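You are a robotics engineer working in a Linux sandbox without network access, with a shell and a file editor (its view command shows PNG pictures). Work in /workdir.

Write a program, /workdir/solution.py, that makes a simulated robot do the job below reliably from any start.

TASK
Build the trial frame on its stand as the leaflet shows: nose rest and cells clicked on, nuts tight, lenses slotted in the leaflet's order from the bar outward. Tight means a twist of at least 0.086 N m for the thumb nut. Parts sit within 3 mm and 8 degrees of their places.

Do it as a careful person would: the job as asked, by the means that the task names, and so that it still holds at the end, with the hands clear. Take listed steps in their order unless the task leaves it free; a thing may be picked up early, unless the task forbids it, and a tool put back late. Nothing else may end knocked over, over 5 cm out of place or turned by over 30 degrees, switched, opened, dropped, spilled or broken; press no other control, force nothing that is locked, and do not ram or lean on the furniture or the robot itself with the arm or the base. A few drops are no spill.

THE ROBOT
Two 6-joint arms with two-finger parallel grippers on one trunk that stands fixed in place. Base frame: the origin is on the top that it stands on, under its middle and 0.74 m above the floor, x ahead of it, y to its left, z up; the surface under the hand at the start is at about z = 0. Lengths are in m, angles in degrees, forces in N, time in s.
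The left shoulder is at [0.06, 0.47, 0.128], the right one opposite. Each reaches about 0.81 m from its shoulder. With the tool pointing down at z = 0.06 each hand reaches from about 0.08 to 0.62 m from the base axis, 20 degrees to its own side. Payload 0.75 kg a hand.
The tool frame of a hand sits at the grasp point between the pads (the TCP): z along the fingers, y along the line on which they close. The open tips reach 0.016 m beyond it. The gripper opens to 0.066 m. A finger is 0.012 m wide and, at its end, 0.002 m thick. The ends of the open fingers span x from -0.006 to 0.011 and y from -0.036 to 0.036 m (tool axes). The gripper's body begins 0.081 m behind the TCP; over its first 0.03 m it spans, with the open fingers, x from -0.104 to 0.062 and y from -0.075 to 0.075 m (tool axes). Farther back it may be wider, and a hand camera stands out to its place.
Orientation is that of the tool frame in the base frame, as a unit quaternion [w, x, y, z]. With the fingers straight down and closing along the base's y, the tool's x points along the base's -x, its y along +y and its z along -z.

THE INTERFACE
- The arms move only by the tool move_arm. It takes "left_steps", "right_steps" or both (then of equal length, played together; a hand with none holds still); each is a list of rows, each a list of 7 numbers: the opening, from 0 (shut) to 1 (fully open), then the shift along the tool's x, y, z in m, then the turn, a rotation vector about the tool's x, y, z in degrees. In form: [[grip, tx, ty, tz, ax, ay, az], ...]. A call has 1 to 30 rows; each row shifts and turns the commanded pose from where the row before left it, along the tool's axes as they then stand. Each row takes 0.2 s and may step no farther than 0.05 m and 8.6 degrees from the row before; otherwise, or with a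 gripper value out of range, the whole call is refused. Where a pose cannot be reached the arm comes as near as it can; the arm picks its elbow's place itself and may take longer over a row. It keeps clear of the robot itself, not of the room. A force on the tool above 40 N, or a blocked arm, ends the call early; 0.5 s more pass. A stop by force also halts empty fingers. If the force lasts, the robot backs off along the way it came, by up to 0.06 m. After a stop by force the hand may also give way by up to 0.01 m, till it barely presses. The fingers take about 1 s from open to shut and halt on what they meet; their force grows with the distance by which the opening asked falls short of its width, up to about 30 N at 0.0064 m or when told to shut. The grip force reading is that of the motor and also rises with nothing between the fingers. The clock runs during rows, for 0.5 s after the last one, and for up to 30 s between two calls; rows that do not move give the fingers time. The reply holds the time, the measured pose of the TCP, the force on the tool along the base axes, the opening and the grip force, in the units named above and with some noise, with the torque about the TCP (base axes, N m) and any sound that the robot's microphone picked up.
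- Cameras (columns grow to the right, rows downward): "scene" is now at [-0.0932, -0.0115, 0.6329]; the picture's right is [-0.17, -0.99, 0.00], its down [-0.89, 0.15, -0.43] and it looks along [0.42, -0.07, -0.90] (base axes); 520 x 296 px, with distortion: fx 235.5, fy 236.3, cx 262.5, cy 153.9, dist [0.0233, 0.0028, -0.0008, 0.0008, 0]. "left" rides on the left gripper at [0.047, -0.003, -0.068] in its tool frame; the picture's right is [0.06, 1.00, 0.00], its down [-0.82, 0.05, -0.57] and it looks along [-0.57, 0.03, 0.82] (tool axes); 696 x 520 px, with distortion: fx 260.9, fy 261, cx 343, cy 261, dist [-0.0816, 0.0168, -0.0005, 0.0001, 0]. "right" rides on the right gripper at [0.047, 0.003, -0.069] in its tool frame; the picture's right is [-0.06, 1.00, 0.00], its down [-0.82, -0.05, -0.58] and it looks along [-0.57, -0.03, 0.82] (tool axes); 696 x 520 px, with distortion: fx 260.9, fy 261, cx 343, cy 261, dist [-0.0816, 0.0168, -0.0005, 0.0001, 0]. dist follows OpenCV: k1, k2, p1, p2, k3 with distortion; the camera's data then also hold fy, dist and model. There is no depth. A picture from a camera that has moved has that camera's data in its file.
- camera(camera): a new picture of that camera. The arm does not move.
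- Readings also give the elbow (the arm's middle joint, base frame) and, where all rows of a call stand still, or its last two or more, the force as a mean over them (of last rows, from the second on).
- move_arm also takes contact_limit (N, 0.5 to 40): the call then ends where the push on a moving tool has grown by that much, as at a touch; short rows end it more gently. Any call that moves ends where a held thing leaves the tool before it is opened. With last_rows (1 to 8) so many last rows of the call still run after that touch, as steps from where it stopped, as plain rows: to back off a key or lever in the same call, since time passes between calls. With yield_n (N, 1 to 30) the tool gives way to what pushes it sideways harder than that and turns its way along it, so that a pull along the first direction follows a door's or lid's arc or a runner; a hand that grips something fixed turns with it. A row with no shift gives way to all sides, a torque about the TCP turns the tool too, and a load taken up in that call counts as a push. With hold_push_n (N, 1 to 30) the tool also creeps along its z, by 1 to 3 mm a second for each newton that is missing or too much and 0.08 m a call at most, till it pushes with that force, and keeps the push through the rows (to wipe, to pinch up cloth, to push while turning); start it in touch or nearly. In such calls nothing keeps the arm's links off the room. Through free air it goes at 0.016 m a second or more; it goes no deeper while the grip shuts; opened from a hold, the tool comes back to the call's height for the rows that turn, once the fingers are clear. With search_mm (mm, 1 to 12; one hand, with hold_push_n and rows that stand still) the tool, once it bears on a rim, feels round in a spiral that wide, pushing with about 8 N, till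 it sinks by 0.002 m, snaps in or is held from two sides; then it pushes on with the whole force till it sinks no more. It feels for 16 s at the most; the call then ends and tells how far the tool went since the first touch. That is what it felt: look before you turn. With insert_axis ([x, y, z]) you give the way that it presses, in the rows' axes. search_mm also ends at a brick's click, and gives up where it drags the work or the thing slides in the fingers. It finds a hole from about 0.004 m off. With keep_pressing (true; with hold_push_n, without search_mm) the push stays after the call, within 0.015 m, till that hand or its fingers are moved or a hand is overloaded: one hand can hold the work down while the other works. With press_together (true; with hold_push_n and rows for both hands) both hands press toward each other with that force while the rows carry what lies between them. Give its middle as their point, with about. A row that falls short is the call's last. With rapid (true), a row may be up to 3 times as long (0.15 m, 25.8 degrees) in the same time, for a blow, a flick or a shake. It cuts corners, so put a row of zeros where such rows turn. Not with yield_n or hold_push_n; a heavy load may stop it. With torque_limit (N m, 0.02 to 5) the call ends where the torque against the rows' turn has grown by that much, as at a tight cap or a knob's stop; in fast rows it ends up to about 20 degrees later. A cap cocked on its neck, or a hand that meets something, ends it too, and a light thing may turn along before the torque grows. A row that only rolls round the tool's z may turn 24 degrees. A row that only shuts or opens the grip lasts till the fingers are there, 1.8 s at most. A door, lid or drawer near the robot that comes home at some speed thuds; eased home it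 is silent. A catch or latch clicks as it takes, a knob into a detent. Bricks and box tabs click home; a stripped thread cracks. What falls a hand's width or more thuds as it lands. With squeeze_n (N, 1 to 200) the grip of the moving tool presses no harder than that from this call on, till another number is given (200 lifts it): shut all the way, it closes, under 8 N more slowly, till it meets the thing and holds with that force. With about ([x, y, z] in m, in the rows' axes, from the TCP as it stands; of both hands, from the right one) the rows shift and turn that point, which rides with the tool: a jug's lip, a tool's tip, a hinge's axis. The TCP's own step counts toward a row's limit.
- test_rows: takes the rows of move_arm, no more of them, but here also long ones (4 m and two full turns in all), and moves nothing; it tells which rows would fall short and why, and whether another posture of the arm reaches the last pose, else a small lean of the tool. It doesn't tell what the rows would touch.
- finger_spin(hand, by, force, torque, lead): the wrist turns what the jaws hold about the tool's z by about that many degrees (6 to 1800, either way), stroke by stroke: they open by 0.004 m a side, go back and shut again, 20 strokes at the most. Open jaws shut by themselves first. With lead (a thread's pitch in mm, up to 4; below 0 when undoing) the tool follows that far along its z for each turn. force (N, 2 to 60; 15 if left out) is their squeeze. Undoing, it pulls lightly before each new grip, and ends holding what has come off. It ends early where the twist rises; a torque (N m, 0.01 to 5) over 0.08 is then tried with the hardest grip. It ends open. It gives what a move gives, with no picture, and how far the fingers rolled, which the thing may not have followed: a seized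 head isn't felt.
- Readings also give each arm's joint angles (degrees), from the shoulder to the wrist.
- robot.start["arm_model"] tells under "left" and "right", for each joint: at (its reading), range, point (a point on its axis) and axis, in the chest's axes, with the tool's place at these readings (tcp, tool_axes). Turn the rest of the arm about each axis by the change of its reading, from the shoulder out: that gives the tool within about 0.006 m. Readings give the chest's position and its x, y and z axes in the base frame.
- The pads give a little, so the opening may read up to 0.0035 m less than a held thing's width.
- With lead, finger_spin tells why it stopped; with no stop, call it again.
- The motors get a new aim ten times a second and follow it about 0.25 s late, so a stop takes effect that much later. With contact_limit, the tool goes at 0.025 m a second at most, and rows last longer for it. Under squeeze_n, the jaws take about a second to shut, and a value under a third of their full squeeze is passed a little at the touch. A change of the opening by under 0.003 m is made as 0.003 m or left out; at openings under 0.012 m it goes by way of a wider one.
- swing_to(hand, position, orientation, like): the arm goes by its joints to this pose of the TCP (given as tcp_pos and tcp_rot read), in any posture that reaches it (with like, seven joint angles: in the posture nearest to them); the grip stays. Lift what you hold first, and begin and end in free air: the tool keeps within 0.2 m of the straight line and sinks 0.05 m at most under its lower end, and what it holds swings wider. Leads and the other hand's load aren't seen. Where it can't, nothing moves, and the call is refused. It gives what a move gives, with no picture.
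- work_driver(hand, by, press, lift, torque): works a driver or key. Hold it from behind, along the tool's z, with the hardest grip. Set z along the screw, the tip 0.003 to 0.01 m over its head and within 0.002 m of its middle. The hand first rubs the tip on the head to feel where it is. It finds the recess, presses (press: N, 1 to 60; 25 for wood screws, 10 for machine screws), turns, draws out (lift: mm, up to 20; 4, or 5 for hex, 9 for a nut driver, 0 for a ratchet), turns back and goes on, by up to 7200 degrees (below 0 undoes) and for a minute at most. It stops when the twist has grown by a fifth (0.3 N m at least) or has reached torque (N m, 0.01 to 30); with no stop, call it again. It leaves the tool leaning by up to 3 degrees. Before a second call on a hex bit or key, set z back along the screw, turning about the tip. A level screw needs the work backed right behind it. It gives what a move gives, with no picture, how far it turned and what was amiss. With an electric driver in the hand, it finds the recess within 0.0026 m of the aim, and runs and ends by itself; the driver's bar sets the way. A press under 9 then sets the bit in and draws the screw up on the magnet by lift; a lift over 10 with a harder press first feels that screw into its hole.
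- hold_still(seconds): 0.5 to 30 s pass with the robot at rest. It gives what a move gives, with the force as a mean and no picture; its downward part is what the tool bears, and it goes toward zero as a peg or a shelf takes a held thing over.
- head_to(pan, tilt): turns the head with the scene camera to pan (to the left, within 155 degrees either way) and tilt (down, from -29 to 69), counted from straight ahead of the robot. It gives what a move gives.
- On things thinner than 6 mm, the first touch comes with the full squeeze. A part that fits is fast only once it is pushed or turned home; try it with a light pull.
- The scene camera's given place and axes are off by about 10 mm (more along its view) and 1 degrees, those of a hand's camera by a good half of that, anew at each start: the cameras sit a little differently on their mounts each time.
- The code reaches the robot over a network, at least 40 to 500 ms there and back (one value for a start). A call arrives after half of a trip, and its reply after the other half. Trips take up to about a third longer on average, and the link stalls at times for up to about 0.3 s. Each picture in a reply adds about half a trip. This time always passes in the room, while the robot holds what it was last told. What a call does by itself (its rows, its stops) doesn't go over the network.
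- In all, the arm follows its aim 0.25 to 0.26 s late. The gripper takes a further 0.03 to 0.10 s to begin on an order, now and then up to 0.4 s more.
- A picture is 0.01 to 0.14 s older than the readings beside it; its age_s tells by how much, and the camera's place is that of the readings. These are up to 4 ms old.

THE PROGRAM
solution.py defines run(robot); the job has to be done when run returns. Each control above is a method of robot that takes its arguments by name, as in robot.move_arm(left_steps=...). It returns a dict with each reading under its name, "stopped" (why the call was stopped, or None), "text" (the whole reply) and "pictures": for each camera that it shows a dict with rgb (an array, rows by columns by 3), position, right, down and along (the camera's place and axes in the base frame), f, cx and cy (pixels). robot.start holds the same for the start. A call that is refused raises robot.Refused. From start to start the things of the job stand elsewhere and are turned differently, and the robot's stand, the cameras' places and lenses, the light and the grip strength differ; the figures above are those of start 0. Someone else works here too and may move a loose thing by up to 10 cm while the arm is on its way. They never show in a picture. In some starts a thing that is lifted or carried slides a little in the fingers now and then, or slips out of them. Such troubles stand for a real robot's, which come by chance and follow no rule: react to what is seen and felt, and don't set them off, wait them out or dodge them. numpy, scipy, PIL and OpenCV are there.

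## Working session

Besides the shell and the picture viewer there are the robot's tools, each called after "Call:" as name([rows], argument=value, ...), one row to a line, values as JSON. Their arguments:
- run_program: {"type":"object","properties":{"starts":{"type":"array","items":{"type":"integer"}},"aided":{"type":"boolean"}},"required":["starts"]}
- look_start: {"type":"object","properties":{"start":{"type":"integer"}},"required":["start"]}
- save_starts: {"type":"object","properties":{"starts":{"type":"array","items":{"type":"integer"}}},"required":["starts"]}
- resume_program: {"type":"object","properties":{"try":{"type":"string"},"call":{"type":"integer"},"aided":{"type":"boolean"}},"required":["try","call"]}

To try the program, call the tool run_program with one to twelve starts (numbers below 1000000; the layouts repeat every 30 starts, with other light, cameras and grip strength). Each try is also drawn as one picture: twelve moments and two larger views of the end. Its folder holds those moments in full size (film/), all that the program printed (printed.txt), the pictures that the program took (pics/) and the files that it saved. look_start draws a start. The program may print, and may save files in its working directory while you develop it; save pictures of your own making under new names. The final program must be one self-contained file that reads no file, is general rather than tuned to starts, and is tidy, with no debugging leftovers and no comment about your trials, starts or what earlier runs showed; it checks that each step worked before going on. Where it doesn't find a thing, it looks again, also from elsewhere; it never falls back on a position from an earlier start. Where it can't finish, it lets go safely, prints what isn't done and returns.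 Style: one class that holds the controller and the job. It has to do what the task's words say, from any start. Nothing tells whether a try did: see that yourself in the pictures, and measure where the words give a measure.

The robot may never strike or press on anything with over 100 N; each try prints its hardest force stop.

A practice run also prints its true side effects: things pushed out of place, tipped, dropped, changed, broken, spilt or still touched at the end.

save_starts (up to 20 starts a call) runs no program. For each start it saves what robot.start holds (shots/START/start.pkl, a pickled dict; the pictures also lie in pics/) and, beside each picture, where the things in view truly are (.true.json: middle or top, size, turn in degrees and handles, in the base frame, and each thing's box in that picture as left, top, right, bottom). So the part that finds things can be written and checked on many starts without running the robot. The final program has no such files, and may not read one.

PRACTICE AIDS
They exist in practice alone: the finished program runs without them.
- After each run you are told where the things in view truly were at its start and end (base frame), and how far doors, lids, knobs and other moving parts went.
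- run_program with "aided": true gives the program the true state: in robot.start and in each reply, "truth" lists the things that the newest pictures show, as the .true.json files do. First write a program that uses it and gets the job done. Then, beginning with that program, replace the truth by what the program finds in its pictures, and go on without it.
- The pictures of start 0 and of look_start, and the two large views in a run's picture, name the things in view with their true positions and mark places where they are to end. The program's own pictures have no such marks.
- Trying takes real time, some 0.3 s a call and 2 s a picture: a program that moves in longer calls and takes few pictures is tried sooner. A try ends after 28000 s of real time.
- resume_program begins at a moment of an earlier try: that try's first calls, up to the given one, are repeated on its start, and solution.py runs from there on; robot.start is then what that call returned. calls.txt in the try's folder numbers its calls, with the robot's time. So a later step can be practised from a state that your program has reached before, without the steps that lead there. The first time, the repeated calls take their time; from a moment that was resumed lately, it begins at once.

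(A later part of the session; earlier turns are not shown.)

```bash
cd /workdir; python3 -c "
import pickle, numpy as np, cv2
ims=[]
for s in [16,24,3,20]:
    d=pickle.load(open(f'shots/{s}/start.pkl','rb'))
    im=d['pictures']['left']['rgb'][::-1,::-1,::-1].copy()
    ims.append(im)
cv2.imwrite('my/a.png',np.vstack([np.hstack(ims[:2]),np.hstack(ims[2:])]))
"
cat shots/16/pics/000_left.true.json | python3 -c "
import json,sys
for t in json.load(sys.stdin)['things']: print(t)"
```

```text
{'name': 'trial frame stand', 'centre': [0.291, 0.031, 0.041], 'size': [0.184, 0.16, 0.082], 'yaw': 91.0, 'tilt': 0, 'foot_top_z': [0.0, 0.082], 'box': [-4, -8, 273, 153]}
{'name': 'bridge bar', 'centre': [0.401, -0.195, 0.032], 'size': [0.156, 0.01, 0.023], 'yaw': -85.0, 'tilt': 0, 'foot_top_z': [0.02, 0.043], 'box': [-11, 163, 43, 177]}
{'name': 'side arm', 'centre': [0.338, 0.341, 0.033], 'size': [0.013, 0.14, 0.039], 'yaw': -92.0, 'tilt': 0, 'foot_top_z': [0.014, 0.053], 'box': [454, 33, 539, 197]}
{'name': 'side arm', 'centre': [0.337, 0.303, 0.033], 'size': [0.013, 0.14, 0.039], 'yaw': -92.0, 'tilt': 0, 'foot_top_z': [0.014, 0.053], 'box': [423, 26, 496, 192]}
{'name': 'minus sphere lens', 'centre': [0.331, -0.199, 0.038], 'size': [0.038, 0.003, 0.06], 'yaw': -85.0, 'tilt': 4, 'foot_top_z': [0.007, 0.069]}
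{'name': 'plus sphere lens', 'centre': [0.266, -0.142, 0.038], 'size': [0.038, 0.003, 0.06], 'yaw': -85.0, 'tilt': 4, 'foot_top_z': [0.007, 0.069]}
{'name': 'minus cylinder lens', 'centre': [0.276, -0.265, 0.038], 'size': [0.038, 0.003, 0.06], 'yaw': -85.0, 'tilt': 4, 'foot_top_z': [0.007, 0.069]}
{'name': 'plus cylinder lens', 'centre': [0.325, -0.137, 0.038], 'size': [0.038, 0.003, 0.06], 'yaw': -85.0, 'tilt': 4, 'foot_top_z': [0.007, 0.069]}
{'name': 'filter lens', 'centre': [0.271, -0.204, 0.038], 'size': [0.038, 0.003, 0.06], 'yaw': -85.0, 'tilt': 4, 'foot_top_z': [0.007, 0.069]}
{'name': 'prism lens', 'centre': [0.336, -0.26, 0.038], 'size': [0.038, 0.003, 0.06], 'yaw': -85.0, 'tilt': 4, 'foot_top_z': [0.007, 0.069]}
{'name': 'nose rest', 'centre': [0.267, 0.197, 0.04], 'size': [0.022, 0.028, 0.053], 'yaw': -92.0, 'tilt': 1, 'foot_top_z': [0.013, 0.066], 'box': [331, -9, 358, 45]}
{'name': 'lens cell', 'centre': [0.401, 0.203, 0.042], 'size': [0.047, 0.04, 0.064], 'yaw': -92.0, 'tilt': 1, 'foot_top_z': [0.01, 0.074], 'box': [321, 160, 369, 219]}
{'name': 'thumb nut', 'centre': [0.298, 0.27, 0.014], 'size': [0.016, 0.016, 0.012], 'yaw': -52.0, 'tilt': 0, 'foot_top_z': [0.008, 0.02], 'box': [412, 63, 433, 84]}
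{'name': 'lens cell', 'centre': [0.335, 0.206, 0.042], 'size': [0.047, 0.04, 0.064], 'yaw': -92.0, 'tilt': 1, 'foot_top_z': [0.01, 0.074], 'box': [324, 85, 380, 142]}
{'name': 'thumb nut', 'centre': [0.37, 0.27, 0.014], 'size': [0.016, 0.016, 0.012], 'yaw': 1.0, 'tilt': 0, 'foot_top_z': [0.008, 0.02], 'box': [400, 145, 418, 163]}
{'name': 'frame parts board', 'centre': [0.336, 0.261, 0.035], 'size': [0.2, 0.2, 0.07], 'yaw': -92.0, 'tilt': 0, 'foot_top_z': [0.0, 0.07], 'box': [301, -9, 538, 218]}
```

View /workdir/my/a.png

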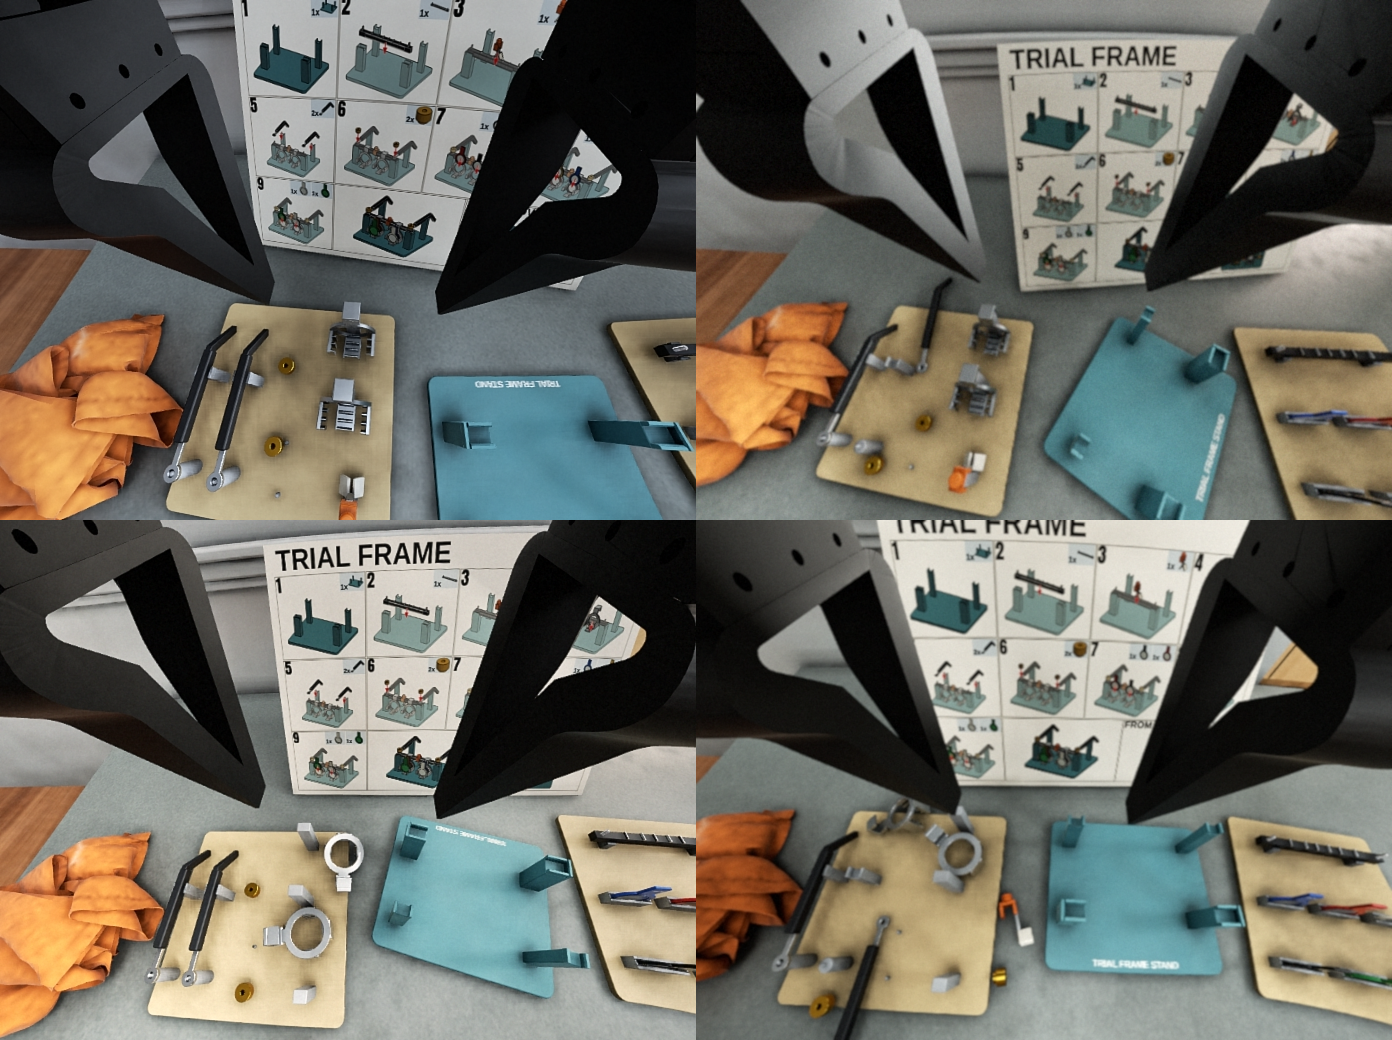

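```bash
cd /workdir; python3 -c "
import json
for s in range(30):
    T={}
    for c in ['scene','left','right']:
        for t in json.load(open(f'shots/{s}/pics/000_{c}.true.json'))['things']:
            T[(t['name'],tuple(t['centre']))]=t
    out=[]
    for (n,c),t in sorted(T.items()):
        if n in('side arm','bridge bar','frame parts board','filter lens','prism lens'):
            out.append(f\"{n.split()[0][:5]} {c[0]*1000:.0f},{c[1]*1000:.0f},{c[2]*1000:.0f} y{t['yaw']:.0f} t{t['tilt']}\")
    print(s,' | '.join(out))
"
cat > lib.py <<'E'
import numpy as np, cv2, json, pickle
from scipy.spatial.transform import Rotation as Rot
def camK(p):
    return np.array([[p['f'],0,p['cx']],[0,p.get('fy',p['f']),p['cy']],[0,0,1.]]), np.array(p.get('dist',np.zeros(5)),float)
def camR(p):
    R=np.array([p['right'],p['down'],p['along']],float).T
    u,s,v=np.linalg.svd(R); return u@v
def ray(p,uv):
    K,d=camK(p)
    x=cv2.undistortPoints(np.array(uv,float).reshape(-1,1,2),K,d).reshape(-1,2)
    r=np.c_[x,np.ones(len(x))]@camR(p).T
    return r/np.linalg.norm(r,axis=1)[:,None]
def on_plane(p,uv,z):
    r=ray(p,uv); o=np.array(p['position'])
    return o+r*((z-o[2])/r[:,2])[:,None]
def tri(ps,uvs):
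    A=np.zeros((3,3));b=np.zeros(3)
    for p,uv in zip(ps,uvs):
        r=ray(p,uv)[0];M=np.eye(3)-np.outer(r,r);A+=M;b+=M@np.array(p['position'])
    return np.linalg.solve(A,b)
E
python3 -c "
from lib import *
d=pickle.load(open('shots/0/start.pkl','rb'))['pictures']
print(on_plane(d['scene'],[[142,100],[262,67]],0))
print(on_plane(d['right'],[[387,291]],0),on_plane(d['left'],[[428,260]],0))
d=pickle.load(open('shots/24/start.pkl','rb'))['pictures']
print(on_plane(d['left'],[[695-(1022-696),519-290]],0))
cv2.imwrite('my/a.png',cv2.resize(d['scene']['rgb'][:,:,::-1],None,fx=2,fy=2,interpolation=cv2.INTER_CUBIC))
"
```

```text
0 bridg 382,-227,32 y-91 t0 | filte 252,-222,38 y-91 t4 | prism 310,-286,38 y-91 t4 | side 325,340,33 y-88 t0 | side 326,302,33 y-88 t0
1 bridg 367,-310,32 y-109 t0 | filte 244,-267,38 y-109 t4 | frame 322,203,35 y-90 t0 | prism 282,-345,38 y-109 t4 | side 321,245,33 y-90 t0 | side 321,283,33 y-90 t0
2 bridg 379,-240,32 y-96 t0 | filte 250,-225,38 y-96 t4 | prism 303,-293,38 y-96 t4 | side 300,327,33 y-86 t0 | side 303,289,33 y-86 t0
3 bridg 394,-225,32 y-96 t0 | filte 265,-210,38 y-96 t4 | prism 318,-277,38 y-96 t4 | side 321,295,33 y-90 t0 | side 321,333,33 y-90 t0
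4 bridg 378,-246,32 y-99 t0 | filte 250,-223,38 y-99 t4 | frame 322,253,35 y-90 t0 | prism 299,-294,38 y-99 t4 | side 321,295,33 y-90 t0 | side 321,333,33 y-90 t0
5 bridg 381,-223,32 y-99 t0 | filte 253,-200,38 y-99 t4 | prism 302,-271,38 y-99 t4 | side 321,295,33 y-90 t0 | side 321,333,33 y-90 t0
6 bridg 379,-347,32 y-107 t0 | filte 255,-308,38 y-107 t4 | frame 326,155,35 y-94 t0 | prism 295,-384,38 y-107 t4 | side 313,240,33 y80 t0 | side 327,197,33 y-94 t0
7 bridg 397,-206,32 y-86 t0 | filte 267,-213,38 y-86 t4 | prism 331,-271,38 y-86 t4 | side 321,295,33 y-90 t0 | side 321,333,33 y-90 t0
8 bridg 380,-212,32 y-84 t0 | filte 250,-223,38 y-84 t4 | prism 316,-279,38 y-84 t4 | side 288,328,33 y-81 t0 | side 294,290,33 y-81 t0
9 bridg 384,-294,32 y-100 t0 | filte 256,-270,38 y-100 t4 | prism 304,-341,38 y-100 t4 | side 321,245,33 y-90 t0 | side 321,283,33 y-90 t0
10 bridg 403,-264,32 y-88 t0 | filte 273,-267,38 y-88 t4 | prism 335,-327,38 y-88 t4 | side 338,249,33 y-94 t0 | side 340,287,33 y-94 t0
11 bridg 388,-208,32 y-92 t0 | filte 259,-202,38 y-92 t4 | prism 317,-266,38 y-92 t4 | side 321,295,33 y-90 t0 | side 321,333,33 y-90 t0
12 bridg 384,-207,32 y-90 t0 | filte 254,-205,38 y-90 t4 | prism 314,-267,38 y-90 t4 | side 320,297,33 y-93 t0 | side 478,326,12 y-91 t112
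13 bridg 377,-204,32 y-87 t0 | filte 247,-208,38 y-87 t4 | prism 309,-267,38 y-87 t4 | side 329,299,33 y-93 t0 | side 331,337,33 y-93 t0
14 bridg 410,-221,32 y-89 t0 | filte 280,-221,38 y-89 t4 | frame 322,253,35 y-90 t0 | prism 341,-282,38 y-89 t4 | side 321,295,33 y-90 t0 | side 321,333,33 y-90 t0
15 bridg 387,-204,32 y-90 t0 | filte 257,-201,38 y-90 t4 | prism 316,-264,38 y-90 t4 | side 314,295,33 y-92 t0 | side 316,333,33 y-92 t0
16 bridg 401,-195,32 y-85 t0 | filte 271,-204,38 y-85 t4 | frame 336,261,35 y-92 t0 | prism 336,-260,38 y-85 t4 | side 337,303,33 y-92 t0 | side 338,341,33 y-92 t0
17 bridg 390,-213,32 y-85 t0 | filte 261,-222,38 y-85 t4 | prism 326,-279,38 y-85 t4 | side 321,295,33 y-90 t0 | side 321,333,33 y-90 t0
18 bridg 380,-195,32 y-98 t0 | filte 251,-176,38 y-98 t4 | prism 303,-245,38 y-98 t4 | side 321,352,33 y-94 t0 | side 323,390,33 y-94 t0
19 bridg 392,-220,32 y-91 t0 | filte 262,-215,38 y-91 t4 | frame 306,259,35 y-91 t0 | prism 320,-278,38 y-91 t4 | side 306,301,33 y-91 t0 | side 322,338,34 y-95 t6
20 bridg 380,-238,32 y-99 t0 | filte 251,-216,38 y-99 t4 | frame 322,253,35 y-90 t0 | prism 301,-286,38 y-99 t4 | side 230,269,10 y91 t9 | side 321,333,33 y-90 t0
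21 bridg 408,-256,32 y-91 t0 | filte 278,-251,38 y-91 t4 | prism 336,-314,38 y-91 t4 | side 172,286,10 y0 t90 | side 306,234,33 y-89 t0
22 bridg 384,-234,32 y-95 t0 | filte 254,-220,38 y-95 t4 | frame 300,255,35 y-90 t0 | prism 309,-287,38 y-95 t4 | side 298,297,33 y-90 t0 | side 298,335,33 y-90 t0
23 bridg 384,-207,32 y-90 t0 | filte 254,-205,38 y-90 t4 | prism 314,-267,38 y-90 t4 | side 321,295,33 y-90 t0 | side 321,333,33 y-90 t0
24 bridg 384,-207,32 y-90 t0 | filte 254,-205,38 y-90 t4 | prism 314,-267,38 y-90 t4 | side 320,344,33 y-93 t0 | side 405,292,10 y-87 t9
25 bridg 388,-343,32 y-103 t0 | filte 262,-311,38 y-103 t4 | frame 322,153,35 y-90 t0 | prism 306,-385,38 y-103 t4 | side 321,195,33 y-90 t0 | side 321,233,33 y-90 t0
26 bridg 373,-243,32 y-102 t0 | filte 246,-214,38 y-102 t4 | prism 292,-287,38 y-102 t4 | side 313,327,33 y-87 t0 | side 315,289,33 y-87 t0
27 bridg 386,-233,32 y-96 t0 | filte 257,-217,38 y-96 t4 | prism 309,-285,38 y-96 t4 | side 338,299,33 y-90 t0 | side 338,337,33 y-90 t0
28 bridg 385,-232,32 y-92 t0 | filte 255,-226,38 y-92 t4 | frame 322,253,35 y-90 t0 | prism 313,-290,38 y-92 t4 | side 321,295,33 y-90 t0 | side 415,262,10 y-88 t9
29 bridg 383,-250,32 y-79 t0 | filte 255,-272,38 y-79 t4 | prism 325,-322,38 y-79 t4 | side 334,252,33 y-90 t0 | side 334,290,33 y-90 t0
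[[ 0.4659494   0.29778933  0.        ]
 [ 0.54416247 -0.11910242  0.        ]]
[[ 0.5279084  -0.10032794  0.        ]] [[0.47272588 0.25664205 0.        ]]
[[0.45675169 0.17283147 0.        ]]
```

```bash
cd /workdir; cat > ctl.py <<'E'
import numpy as np, cv2, pickle, time
from scipy.spatial.transform import Rotation as Rot
np.set_printoptions(precision=4,suppress=True,linewidth=150)
def q2R(q): return Rot.from_quat([q[1],q[2],q[3],q[0]]).as_matrix()
def R2q(R):
    x,y,z,w=Rot.from_matrix(R).as_quat(); return [w,x,y,z]
def rv(v): return Rot.from_rotvec(np.array(v,float),degrees=True).as_matrix()
DOWN=np.diag([-1.,1,-1])
def ori(yaw=0,pitch=0,roll=0):
    "pitch>0: fingers lean forward (along yaw)"
    return rv([0,0,yaw])@rv([0,-pitch,0])@DOWN@rv([0,0,roll])
class C:
    def __init__(s,robot):
        s.r=robot; s.last=robot.start; s.g={'left':1.,'right':1.}; s.n=0; s.shots=[]
    def pose(s,h): return np.array(s.last[h+'_tcp_pos']),q2R(s.last[h+'_tcp_rot'])
    def rows(s,p0,R0,p,R,g,step=0.03,ang=7):
        d=p-p0; w=Rot.from_matrix(R0.T@R).as_rotvec(degrees=True)
        n=max(1,int(np.ceil(max(np.linalg.norm(d)/step,np.linalg.norm(w)/ang))))
        out=[];Rc=R0
        for i in range(n):
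            out.append([g,*(Rc.T@d/n),*(w/n)]); Rc=Rc@rv(w/n)
        return [[float(x) for x in r] for r in out]
    def go(s,h,p,R,**kw):
        p0,R0=s.pose(h)
        rows=s.rows(p0,R0,np.array(p,float),R,s.g[h])
        for i in range(0,len(rows),30):
            s.last=s.r.move_arm(**{h+'_steps':rows[i:i+30]},**kw)
        q,Q=s.pose(h)
        print(h,'go',np.array(p),'err',(q-p)*1000,Rot.from_matrix(Q@R.T).as_rotvec(degrees=True),s.last['stopped'],'t',s.last['time'],'pics',list(s.last.get('pictures',{})))
    def snap(s,cam,tag=''):
        r=s.r.camera(camera=cam)
        p=dict(r['pictures'][cam]); p['tag']=tag; p['cam']=cam
        p['read']={k:v for k,v in s.last.items() if k not in('pictures','text','arm_model')}
        p['truth']=r.get('truth')
        s.shots.append(p); return p
    def look(s,h,target,dist,yaw,elev):
        "camera looks at target from dist, view direction azimuth yaw, elev degrees below horizontal"
        R=ori(yaw,90-elev-34.8)
        along=R@np.array([-0.57,0,0.82]); cam=np.array(target)-dist*along
        s.go(h,cam-R@np.array([0.047,0,-0.068]),R)
    def save(s,name='shots.pkl'): pickle.dump(s.shots,open(name,'wb'))
E
cat > exp1.py <<'E'
def run(robot):
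    c=C(robot)
    import os; print(os.getcwd(), os.listdir('.'))
    print(robot.start['truth'])
    r=robot.move_arm(right_steps=[[1,0,0,0,0,0,0]]); print(r['text']); print(r.keys()); c.last=r
    r=robot.move_arm(right_steps=[[1,0,0,0,0,0,0]]); print(r['text']); c.last=r
    c.go('left',[0.25,0.35,0.25],ori(0))
    c.go('right',[0.33,0.0,0.25],ori(0,0))
    c.go('right',[0.33,0.0,0.25],ori(0,0))
    c.go('right',[0.33,0.0,0.25],ori(0,0))
    r=robot.camera(camera='scene'); print(r['text']); print(r.keys())
    c.snap('right')
    c.look('right',[0.56,0.08,0.16],0.25,10,30); c.snap('right')
    c.look('right',[0.56,0.0,0.16],0.25,10,30); c.snap('right')
    c.look('right',[0.56,0.08,0.10],0.2,10,30); c.snap('right')
    c.save()
E
cat ctl.py exp1.py > solution.py
```

```text
(no output)
```

Call:
run_program(starts=[0], aided=true)

```text
start 0: the program ran to its end; ended at 13 s after 14 calls; force stops 0; side effects: none; picture: runs/004_start0/film.png
truly, at the start (base frame, m): trial frame stand middle [0.295, 0.013, 0.041], turned 15.0 degrees; bridge bar middle [0.382, -0.227, 0.032], turned -91.0 degrees; side arm middle [0.325, 0.34, 0.033], turned -88.0 degrees; side arm middle [0.326, 0.302, 0.033], turned -88.0 degrees; minus sphere lens middle [0.312, -0.224, 0.038], turned -91.0 degrees; plus sphere lens middle [0.253, -0.16, 0.038], turned -91.0 degrees; minus cylinder lens middle [0.25, -0.284, 0.038], turned -91.0 degrees; plus cylinder lens middle [0.313, -0.162, 0.038], turned -91.0 degrees; filter lens middle [0.252, -0.222, 0.038], turned -91.0 degrees; prism lens middle [0.31, -0.286, 0.038], turned -91.0 degrees; nose rest middle [0.23, 0.168, 0.012], turned 170.0 degrees; lens cell middle [0.397, 0.207, 0.042], turned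 -88.0 degrees; thumb nut middle [0.24, 0.238, 0.014], turned -47.0 degrees; lens cell middle [0.304, 0.175, 0.028], turned -19.0 degrees; thumb nut middle [0.386, 0.257, 0.014], turned -19.0 degrees; trial lens board middle [0.32, -0.226, 0.012], turned -91.0 degrees
truly, at the end (base frame, m): trial frame stand middle [0.295, 0.013, 0.041], turned 15.0 degrees; bridge bar middle [0.382, -0.227, 0.032], turned -91.0 degrees; side arm middle [0.325, 0.34, 0.033], turned -88.0 degrees; side arm middle [0.326, 0.302, 0.033], turned -88.0 degrees; minus sphere lens middle [0.312, -0.224, 0.038], turned -91.0 degrees; plus sphere lens middle [0.253, -0.16, 0.038], turned -91.0 degrees; minus cylinder lens middle [0.25, -0.284, 0.038], turned -91.0 degrees; plus cylinder lens middle [0.313, -0.162, 0.038], turned -91.0 degrees; filter lens middle [0.252, -0.222, 0.038], turned -91.0 degrees; prism lens middle [0.31, -0.286, 0.038], turned -91.0 degrees; nose rest middle [0.23, 0.168, 0.012], turned 170.0 degrees; lens cell middle [0.397, 0.207, 0.042], turned -88.0 degrees; thumb nut middle [0.24, 0.238, 0.014], turned -47.0 degrees; lens cell middle [0.304, 0.175, 0.028], turned -19.0 degrees; thumb nut middle [0.386, 0.257, 0.014], turned -19.0 degrees; trial frame leaflet middle [0.588, 0.086, 0.133], turned -80.0 degrees
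7]
right_torque: [0.04, -0.06, -0.04]
right_opening: 0.0659
right_grip_force: 0.1
right_joint angles: [50.8, 10.6, 0.0, 78.2, 0.1, 92.0, 50.7]
right_elbow: [0.1321, -0.3819, 0.412]
right joints allow a turn about the tool's z of: [120.0, -220.0]
chest position: [0.0001, 0.0001, 0.1281]
chest axes: [[1.0, 0.0, 0.0], [0.0, 1.0, 0.0], [0.0, 0.0, 1.0]]
head pan, tilt: [-9.7, 64.5]
dict_keys(['stopped', 'text', 'time', 'left_tcp_pos', 'left_tcp_rot', 'left_ft_force', 'left_mean force', 'left_torque', 'left_opening', 'left_grip_force', 'left_joint angles', 'left_elbow', 'right_tcp_pos', 'right_tcp_rot', 'right_ft_force', 'right_mean force', 'right_torque', 'right_opening', 'right_grip_force', 'right_joint angles', 'right_elbow', "right joints allow a turn about the tool's z of", 'chest position', 'chest axes', 'head pan, tilt', 'truth', 'pictures'])
time: 1.7
left_tcp_pos: [0.3292, 0.1312, 0.2185]
left_tcp_rot: [-0.004, 0.001, 1.0, 0.004]
left_ft_force: [0.8, -0.5, 0.9]
left_mean force: [0.17, -0.45, 0.58]
left_torque: [0.08, 0.03, -0.05]
left_opening: 0.0659
left_grip_force: 0.1
left_joint angles: [51.5, 15.1, 0.0, 71.9, 0.1, 93.8, 51.4]
left_elbow: [0.144, 0.3641, 0.4021]
right_tcp_pos: [0.3195, -0.1512, 0.2192]
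right_tcp_rot: [-0.004, 0.0, 1.0, -0.004]
right_ft_force: [-0.8, -1.4, -0.4]
right_mean force: [-0.69, -1.03, -0.55]
right_torque: [0.07, -0.08, -0.01]
right_opening: 0.0659
right_grip_force: 0.0
right_joint angles: [50.8, 10.6, 0.0, 78.1, 0.1, 92.0, 50.7]
right_elbow: [0.1321, -0.3819, 0.412]
right joints allow a turn about the tool's z of: [120.0, -220.0]
chest position: [0.0001, 0.0001, 0.1281]
chest axes: [[1.0, 0.0, 0.0], [0.0, 1.0, 0.0], [0.0, 0.0, 1.0]]
head pan, tilt: [-9.7, 64.5]
left go [0.25 0.35 0.25] err [ 5.9 -2.2  0.2] [-0.3438  0.      0.2292] None t 4.0 pics []
right go [0.33 0.   0.25] err [ -1.9 -29.7   1. ] [ 0.8021 -0.4584 -0.1146] None t 5.7 pics []
right go [0.33 0.   0.25] err [  1.8 -22.9 -14.2] [ 0.3438 -0.2292 -0.1146] None t 6.5 pics []
right go [0.33 0.   0.25] err [ -1.  -25.8 -18.7] [-1.2604  0.8021  0.    ] None t 7.4 pics []
taken
dict_keys(['stopped', 'text', 'taken', 'truth', 'pictures'])
right go [0.4175 0.0549 0.2433] err [-87.9562 -80.3657 -18.1994] [ -4.4222  26.2087 -10.4122] None t 8.8 pics []
right go [ 0.4175 -0.0251  0.2433] err [-3.8562  5.8343  3.6006] [-1.5055  2.3817 -0.5287] None t 10.8 pics []
right go [0.46   0.0624 0.1583] err [-23.0438 -52.075   73.1638] [ 3.0815 -2.4329  0.8747] None t 12.5 pics []
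```

```bash
cd /workdir; ls -R runs/004_start0 | head -60; head -c 3000 runs/004_start0/printed.txt; cat runs/004_start0/calls.txt
```

```text
runs/004_start0:
calls.txt
film
film.png
pics
printed.txt
shots.pkl
solution.py

runs/004_start0/film:
00_0s.png
01_0s.png
02_6s.png
03_6s.png
04_6s.png
05_8s.png
06_8s.png
07_13s.png
08_13s.png
09_13s.png
10_13s.png
11_13s.png

runs/004_start0/pics:
000_left.json
000_left.png
000_right.json
000_right.png
000_scene.json
000_scene.png
008_scene.json
008_scene.png
009_right.json
009_right.png
011_right.json
011_right.png
013_right.json
013_right.png
015_right.json
015_right.png
/workdir/runs/004_start0 ['.link', 'solution.py', 'printed.txt', 'pics']
[{'name': 'trial frame stand', 'centre': [0.295, 0.013, 0.041], 'size': [0.184, 0.16, 0.082], 'yaw': 15.0, 'tilt': 0, 'foot_top_z': [0.0, 0.082]}, {'name': 'bridge bar', 'centre': [0.382, -0.227, 0.032], 'size': [0.156, 0.01, 0.023], 'yaw': -91.0, 'tilt': 0, 'foot_top_z': [0.02, 0.043]}, {'name': 'side arm', 'centre': [0.325, 0.34, 0.033], 'size': [0.013, 0.14, 0.039], 'yaw': -88.0, 'tilt': 0, 'foot_top_z': [0.014, 0.053]}, {'name': 'side arm', 'centre': [0.326, 0.302, 0.033], 'size': [0.013, 0.14, 0.039], 'yaw': -88.0, 'tilt': 0, 'foot_top_z': [0.014, 0.053]}, {'name': 'minus sphere lens', 'centre': [0.312, -0.224, 0.038], 'size': [0.038, 0.003, 0.06], 'yaw': -91.0, 'tilt': 4, 'foot_top_z': [0.007, 0.069]}, {'name': 'plus sphere lens', 'centre': [0.253, -0.16, 0.038], 'size': [0.038, 0.003, 0.06], 'yaw': -91.0, 'tilt': 4, 'foot_top_z': [0.007, 0.069]}, {'name': 'minus cylinder lens', 'centre': [0.25, -0.284, 0.038], 'size': [0.038, 0.003, 0.06], 'yaw': -91.0, 'tilt': 4, 'foot_top_z': [0.007, 0.069]}, {'name': 'plus cylinder lens', 'centre': [0.313, -0.162, 0.038], 'size': [0.038, 0.003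, 0.06], 'yaw': -91.0, 'tilt': 4, 'foot_top_z': [0.007, 0.069]}, {'name': 'filter lens', 'centre': [0.252, -0.222, 0.038], 'size': [0.038, 0.003, 0.06], 'yaw': -91.0, 'tilt': 4, 'foot_top_z': [0.007, 0.069]}, {'name': 'prism lens', 'centre': [0.31, -0.286, 0.038], 'size': [0.038, 0.003, 0.06], 'yaw': -91.0, 'tilt': 4, 'foot_top_z': [0.007, 0.069]}, {'name': 'nose rest', 'centre': [0.23, 0.168, 0.012], 'size': [0.022, 0.028, 0.053], 'yaw': 170.0, 'tilt': 105, 'foot_top_z': [-0.006, 0.029]}, {'name': 'lens cell', 'centre': [0.397, 0.207, 0.042], 'size': [0.047, 0.04, 0.064], 'yaw': -88.0, 'tilt': 1, 'foot_top_z': [0.01, 0.074]}, {'name': 'thumb nut', 'centre': [0.24, 0.238, 0.014], 'size': [0.016, 0.016, 0.012], 'yaw': -47.0, 'tilt': 0, 'foot_top_z': [0.008, 0.02]}, {'name': 'lens cell', 'centre': [0.304, 0.175, 0.028], 'size': [0.047, 0.04, 0.064], 'yaw': -19.0, 'tilt': 90, 'foot_top_z': [0.008, 0.048]}, {'name': 'thumb nut', 'centre': [0.386, 0.257, 0.014], 'size': [0.016, 0.016, 0.012], 'yaw': -19.0, 'tilt': 0, 'foot_top_z': [0.008, 0.02]}, {'name': 'trial lens board', 'centre': [0.32, -0.226, 0.012], 'size': [0.2, 0.2, 0.024], 'yaw': -91.0, 'tilt': 0, 'foot_top_z': [0.0, 0.024]}]
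time: 0.8
left_tcp_pos: [0.3292, 0.1312, 0.2185]
left_tcp_rot: [-0.004, 0.001, 1.0, 0.004]
left_ft_force: [0.7, -1.1, 1.0]
left_mean force: [0.22, -0.62, 0.42]
left_torque: [0.04, 0.01, 0.01]
left_opening: 0.0659
left_grip_force: 0.0
left_joint angles: [51.5, 15.1, 0.0, 71.8, 0.1, 93.8, 51.4]
left_elbow: [0.144, 0.3641, 0.4021]
right_tcp_pos: [0.3195, -0.1512, 0.2191]
right_tcp_rot: [-0.004, 0.0, 1.0, -0.004]
right_ft_force: [-0.8, -2.1, -0.5]
right_mean force: [-0.5, -0.77, -0.87]
right_torque: [0.04, -0.06, -0.04]
right_opening: 0.0659
right_grip_force: 0.1
right_joint angles: [50.8, 10.6, 0.0, 78.2, 0.1, 92.0, 501 0.8 s move_arm
2 1.7 s move_arm
3 4.0 s move_arm
4 5.7 s move_arm
5 6.5 s move_arm
6 7.4 s move_arm
7 7.6 s camera
8 7.8 s camera
9 8.8 s move_arm
10 9.0 s camera
11 10.8 s move_arm
12 10.9 s camera
13 12.5 s move_arm
14 12.7 s camera
```

View /workdir/runs/004_start0/film.png

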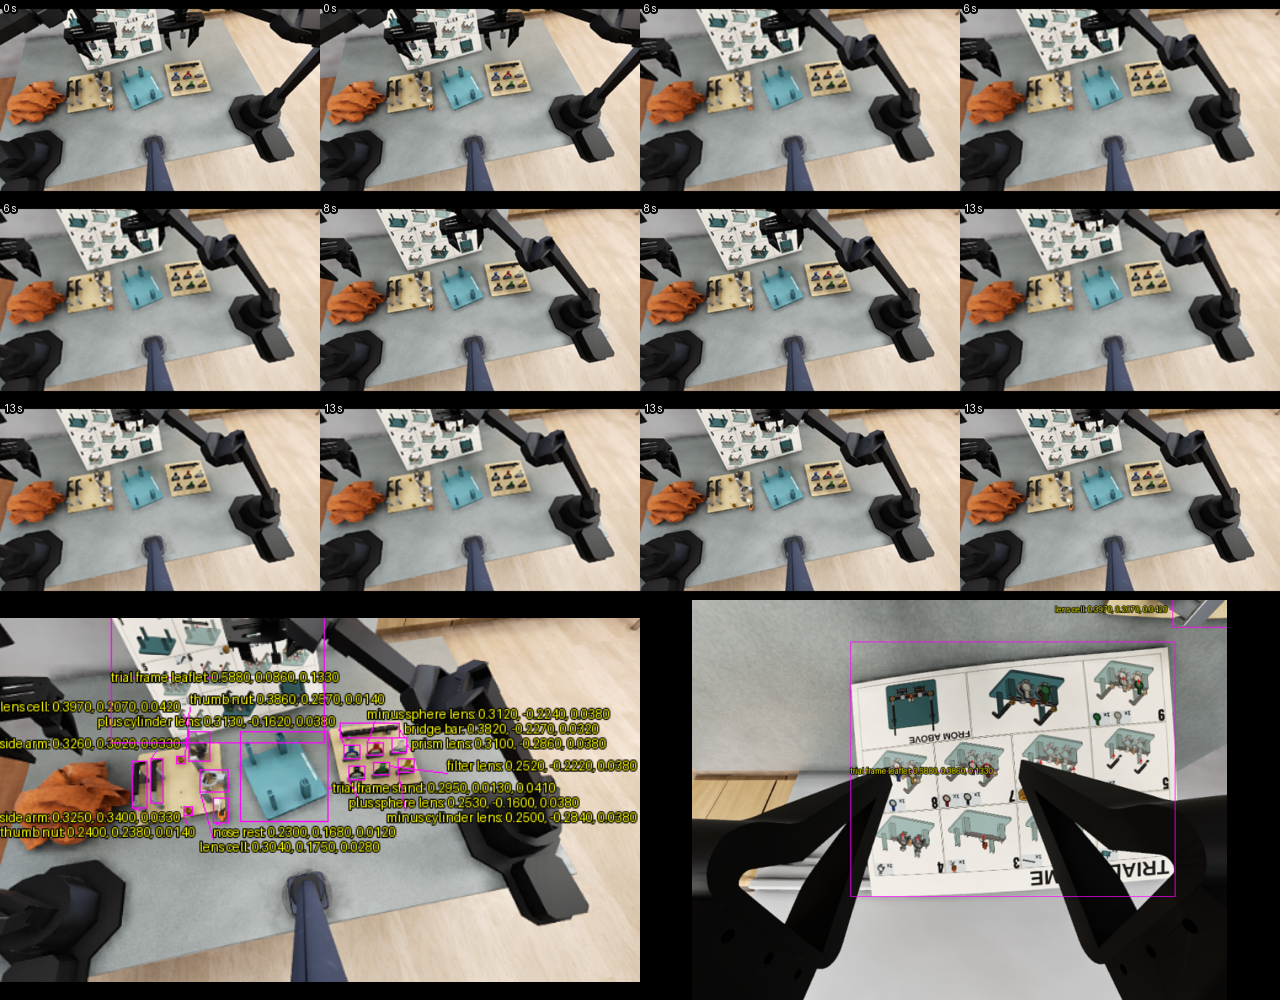

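```bash
cd /workdir; cat > ctl.py <<'E'
import numpy as np, cv2, pickle, time
from scipy.spatial.transform import Rotation as Rot
np.set_printoptions(precision=4,suppress=True,linewidth=150)
def q2R(q): return Rot.from_quat([q[1],q[2],q[3],q[0]]).as_matrix()
def R2q(R):
    x,y,z,w=Rot.from_matrix(R).as_quat(); return [w,x,y,z]
def rv(v): return Rot.from_rotvec(np.array(v,float),degrees=True).as_matrix()
def vr(R): return Rot.from_matrix(R).as_rotvec(degrees=True)
DOWN=np.diag([-1.,1,-1])
def ori(yaw=0,pitch=0,roll=0):
    "pitch>0: fingers lean forward (along yaw)"
    return rv([0,0,yaw])@rv([0,-pitch,0])@DOWN@rv([0,0,roll])
L1=0.3059;L2=0.3;L3=0.1997;OFF=11.31
def ik(h,p,R):
    sg=1 if h=='left' else -1
    w=np.array(p)-L3*R[:,2]-np.array([0.06,0.47*sg,0.128])
    hd=np.degrees(np.arctan2(w[1],w[0])); r=np.hypot(w[0],w[1]); D=np.linalg.norm(w)
    c=(D*D-L1*L1-L2*L2)/(2*L1*L2)
    if abs(c)>1: return None
    e=np.arccos(c); a=np.arctan2(r,w[2])-np.arctan2(L2*np.sin(e),L1+L2*np.cos(e))
    q2=np.degrees(a)-OFF; q4=np.degrees(e)+OFF
    F=rv([0,0,hd])@rv([0,q2+q4,0])
    a5,q6,a7=Rot.from_matrix(F.T@R).as_euler('ZYZ',degrees=True)
    return np.array([-sg*hd,q2,q4,-sg*a5,q6,-sg*a7])
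def reach(h,p,R,m=3):
    q=ik(h,p,R)
    return q is not None and -104+m<q[1]<70-m and 20<q[2]<178-m and abs(q[3])<175-m and q[4]<126-m and abs(q[5])<175-m
class C:
    def __init__(s,robot):
        s.r=robot; s.last=robot.start; s.g={'left':1.,'right':1.}; s.n=0; s.shots=[]
        s.cmd={h:s.pose(h) for h in('left','right')}
    def pose(s,h): return np.array(s.last[h+'_tcp_pos']),q2R(s.last[h+'_tcp_rot'])
    def rows(s,p0,R0,p,R,g,step=0.03,ang=7):
        d=p-p0; w=vr(R0.T@R)
        n=max(1,int(np.ceil(max(np.linalg.norm(d)/step,np.linalg.norm(w)/ang))))
        out=[];Rc=R0
        for i in range(n):
            out.append([g,*(Rc.T@d/n),*(w/n)]); Rc=Rc@rv(w/n)
        return [[float(x) for x in r] for r in out]
    def go(s,h,p,R,step=0.03,quiet=False,**kw):
        p=np.array(p,float)
        if not reach(h,p,R): print('unreachable',h,p,ik(h,p,R)); return False
        p0,R0=s.cmd[h]
        rows=s.rows(p0,R0,p,R,s.g[h],step)
        for i in range(0,len(rows),30):
            s.last=s.r.move_arm(**{h+'_steps':rows[i:i+30]},**kw)
            if s.last['stopped']: break
        s.cmd[h]=(p,R)
        q,Q=s.pose(h)
        if not quiet or s.last['stopped']: print(h,'go',p,'err',((q-p)*1000).round(1),vr(Q@R.T).round(1),s.last['stopped'],'t',s.last['time'])
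        if s.last['stopped']: s.cmd[h]=(q,Q)
        return True
    def snap(s,cam,tag=''):
        r=s.r.camera(camera=cam)
        p=dict(r['pictures'][cam]); p['tag']=tag; p['cam']=cam
        p['read']={k:v for k,v in s.last.items() if k not in('pictures','text','arm_model')}
        p['truth']=r.get('truth'); p['cmd']=dict(s.cmd)
        s.shots.append(p); return p
    def look(s,h,target,dist,yaw,elev,**kw):
        "camera looks at target from dist, view direction azimuth yaw, elev degrees below horizontal"
        R=ori(yaw,90-elev-34.8)
        along=R@np.array([-0.57,0,0.82]); cam=np.array(target)-dist*along
        return s.go(h,cam-R@np.array([0.047,0,-0.068]),R,**kw)
    def save(s,name='shots.pkl'): pickle.dump(s.shots,open(name,'wb'))
E
python3 -c "
from ctl import *
for s in (0,6):
  d=pickle.load(open(f'shots/{s}/start.pkl','rb'))
  for h in('left','right'): print(ik(h,d[h+'_tcp_pos'],q2R(d[h+'_tcp_rot'])),d[h+'_joint angles'])
S=pickle.load(open('runs/004_start0/shots.pkl','rb'))
for p in S:
  d=p['read'];h='right';print(ik(h,d[h+'_tcp_pos'],q2R(d[h+'_tcp_rot'])),d[h+'_joint angles'])
print([t for t in S[-1]['truth'] if 'leaf' in t['name']])
from lib import *
cv2.imwrite('my/a.png',cv2.resize(S[-1]['rgb'][::-1,::-1,::-1],None,fx=2,fy=2,interpolation=cv2.INTER_CUBIC))
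"

```

```text
[51.4969 14.9605 72.0048  0.0729 93.6788 51.3866] [51.5, 15.1, 0.0, 71.8, 0.1, 93.8, 51.4]
[50.8228 10.4465 78.2781  0.0658 91.9203 50.8246] [50.8, 10.6, 0.0, 78.2, 0.1, 92.0, 50.7]
[ 63.4303  37.5405  35.5244  -0.0548 107.8063  63.2993] [63.4, 37.7, 0.0, 35.3, 0.0, 107.9, 63.3]
[ 37.2023  -5.9418  80.2112  -0.0692 106.2122  37.0687] [37.2, -5.9, 0.0, 80.1, 0.0, 106.2, 37.0]
[ 58.789   47.2337  14.2335   0.0379 120.0265  58.8075] [58.8, 47.8, 0.0, 13.1, 0.0, 120.5, 58.8]
None [58.8, 49.4, 0.0, 11.3, -0.1, 121.8, 58.8]
[ 57.8621  43.0789  22.2725 -17.6322  99.4836  42.8922] [57.8, 53.9, 0.0, 0.5, -18.5, 110.0, 39.4]
[ 57.8256  48.9303  15.9071 -18.5242  93.2281  42.8676] [57.8, 51.0, 0.0, 11.8, -18.6, 95.3, 42.2]
[{'name': 'trial frame leaflet', 'centre': [0.588, 0.086, 0.133], 'size': [0.42, 0.193, 0.265], 'yaw': -80.0, 'tilt': 0, 'foot_top_z': [0.0, 0.265]}]
```

```bash
cd /workdir; cat > exp1.py <<'E'
def run(robot):
    c=C(robot)
    t=np.radians(27); f=np.array([np.cos(np.radians(10)),np.sin(np.radians(10)),0]); l=np.array([-f[1],f[0],0])
    def P(u,v): return np.array([0.497,0.07,0])+u*l+v*(np.sin(t)*f+[0,0,np.cos(t)])
    c.go('right',[0.25,-0.35,0.25],ori(0))
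    for h,us in (('left',(0.15,0.05,-0.02)),('right',(-0.15,-0.06))):
        for u in us:
            for v in (0.24,0.16,0.09):
                yaw=10 if abs(u)>0.1 else (-5 if h=='left' else 25)
                if c.look(h,P(u,v),0.135,yaw,27 if v>0.1 else 35): c.snap(h,f'{u} {v}')
        c.go(h,[0.3,0.35 if h=='left' else -0.35,0.25],ori(0))
    c.save()
E
cat ctl.py exp1.py > solution.py
```

```text
(no output)
```

Call:
run_program(starts=[0], aided=true)

```text
start 0: the program ran to its end; ended at 29 s after 23 calls; force stops 0; side effects: none; picture: runs/005_start0/film.png
truly, at the start (base frame, m): trial frame stand middle [0.295, 0.013, 0.041], turned 15.0 degrees; bridge bar middle [0.382, -0.227, 0.032], turned -91.0 degrees; side arm middle [0.325, 0.34, 0.033], turned -88.0 degrees; side arm middle [0.326, 0.302, 0.033], turned -88.0 degrees; minus sphere lens middle [0.312, -0.224, 0.038], turned -91.0 degrees; plus sphere lens middle [0.253, -0.16, 0.038], turned -91.0 degrees; minus cylinder lens middle [0.25, -0.284, 0.038], turned -91.0 degrees; plus cylinder lens middle [0.313, -0.162, 0.038], turned -91.0 degrees; filter lens middle [0.252, -0.222, 0.038], turned -91.0 degrees; prism lens middle [0.31, -0.286, 0.038], turned -91.0 degrees; nose rest middle [0.23, 0.168, 0.012], turned 170.0 degrees; lens cell middle [0.397, 0.207, 0.042], turned -88.0 degrees; thumb nut middle [0.24, 0.238, 0.014], turned -47.0 degrees; lens cell middle [0.304, 0.175, 0.028], turned -19.0 degrees; thumb nut middle [0.386, 0.257, 0.014], turned -19.0 degrees; trial lens board middle [0.32, -0.226, 0.012], turned -91.0 degrees
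truly, at the end (base frame, m): trial frame stand middle [0.295, 0.013, 0.041], turned 15.0 degrees; bridge bar middle [0.382, -0.227, 0.032], turned -91.0 degrees; side arm middle [0.325, 0.34, 0.033], turned -88.0 degrees; side arm middle [0.326, 0.302, 0.033], turned -88.0 degrees; minus sphere lens middle [0.312, -0.224, 0.038], turned -91.0 degrees; plus sphere lens middle [0.253, -0.16, 0.038], turned -91.0 degrees; minus cylinder lens middle [0.25, -0.284, 0.038], turned -91.0 degrees; plus cylinder lens middle [0.313, -0.162, 0.038], turned -91.0 degrees; filter lens middle [0.252, -0.222, 0.038], turned -91.0 degrees; prism lens middle [0.31, -0.286, 0.038], turned -91.0 degrees; nose rest middle [0.23, 0.168, 0.012], turned 170.0 degrees; lens cell middle [0.397, 0.207, 0.042], turned -88.0 degrees; thumb nut middle [0.24, 0.238, 0.014], turned -47.0 degrees; lens cell middle [0.304, 0.175, 0.028], turned -19.0 degrees; thumb nut middle [0.386, 0.257, 0.014], turned -19.0 degrees; frame parts board middle [0.329, 0.26, 0.035], turned -88.0 degrees
right go [ 0.25 -0.35  0.25] err [ 3.1  1.1 -0.8] [0.3 0.1 0. ] None t 2.2
left go [0.5324 0.2286 0.2373] err [-4.3  0.8  1.8] [-0.2  0.8  0. ] None t 4.5
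left go [0.4966 0.2222 0.166 ] err [  2.9  -0.5 -10.1] [0.7 1.7 0.2] None t 6.1
left go [0.469  0.2174 0.1099] err [2.6 1.3 5. ] [-0.4 -0.1  0.4] None t 7.8
left go [0.5492 0.1422 0.2373] err [-1.9  4.7  0.5] [-0.2  0.3  0.1] None t 10.0
left go [0.5135 0.1359 0.166 ] err [  2.1  -1.6 -16.3] [1.  1.8 0.3] None t 11.5
left go [0.4859 0.1301 0.1099] err [ 2.7 -0.7  7.1] [-0.5 -0.4  0.1] None t 13.1
unreachable left [0.5614 0.0733 0.2373] None
left go [0.5256 0.067  0.166 ] err [-1.3  0.9  3.1] [-0.3  0.4  0.2] None t 14.8
left go [0.498  0.0611 0.1099] err [2.8 2.7 9.1] [-0.4 -0.4  0. ] None t 16.6
left go [0.3  0.35 0.25] err [ 2.6 -1.3 -1.3] [-0.3  0.1  0.1] None t 20.1
unreachable right [ 0.5845 -0.0669  0.2373] None
right go [ 0.5487 -0.0732  0.166 ] err [-4.5 -2.4 -1.2] [ 0.   0.7 -0. ] None t 23.6
right go [ 0.5211 -0.0781  0.1099] err [ -0.5  -0.9 -20.1] [-1.3  1.4  0.2] None t 25.1
unreachable right [0.5725 0.0101 0.2373] None
unreachable right [0.5367 0.0038 0.166 ] None
unreachable right [ 0.5088 -0.0001  0.1099] None
right go [ 0.3  -0.35  0.25] err [ 4.4  2.9 -4.1] [0.5 0.2 0.5] None t 28.6
```

```bash
cd /workdir; cat >> lib.py <<'E'
def sheet(S,out='my/a.png',cols=3,scale=1,crop=None,flip=True):
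    ims=[]
    for i,p in enumerate(S):
        im=p['rgb'][:,:,::-1] if isinstance(p,dict) else p
        if crop: im=im[crop[1]:crop[3],crop[0]:crop[2]]
        if flip: im=im[::-1,::-1]
        im=cv2.resize(im,None,fx=scale,fy=scale,interpolation=cv2.INTER_CUBIC)
        cv2.putText(im,str(i)+' '+(str(p.get('tag','')) if isinstance(p,dict) else ''),(3,14),0,0.5,(0,0,255),1)
        ims.append(im)
    while len(ims)%cols: ims.append(np.zeros_like(ims[0]))
    cv2.imwrite(out,np.vstack([np.hstack(ims[i:i+cols]) for i in range(0,len(ims),cols)]))
def load(run,name='shots.pkl'):
    import glob
    return pickle.load(open(glob.glob(f'runs/{run:03d}_*')[0]+'/'+name,'rb'))
E
python3 -c "
from lib import *
S=load(5); sheet(S,crop=(130,40,570,400),cols=4)
"
```

```text
(no output)
```

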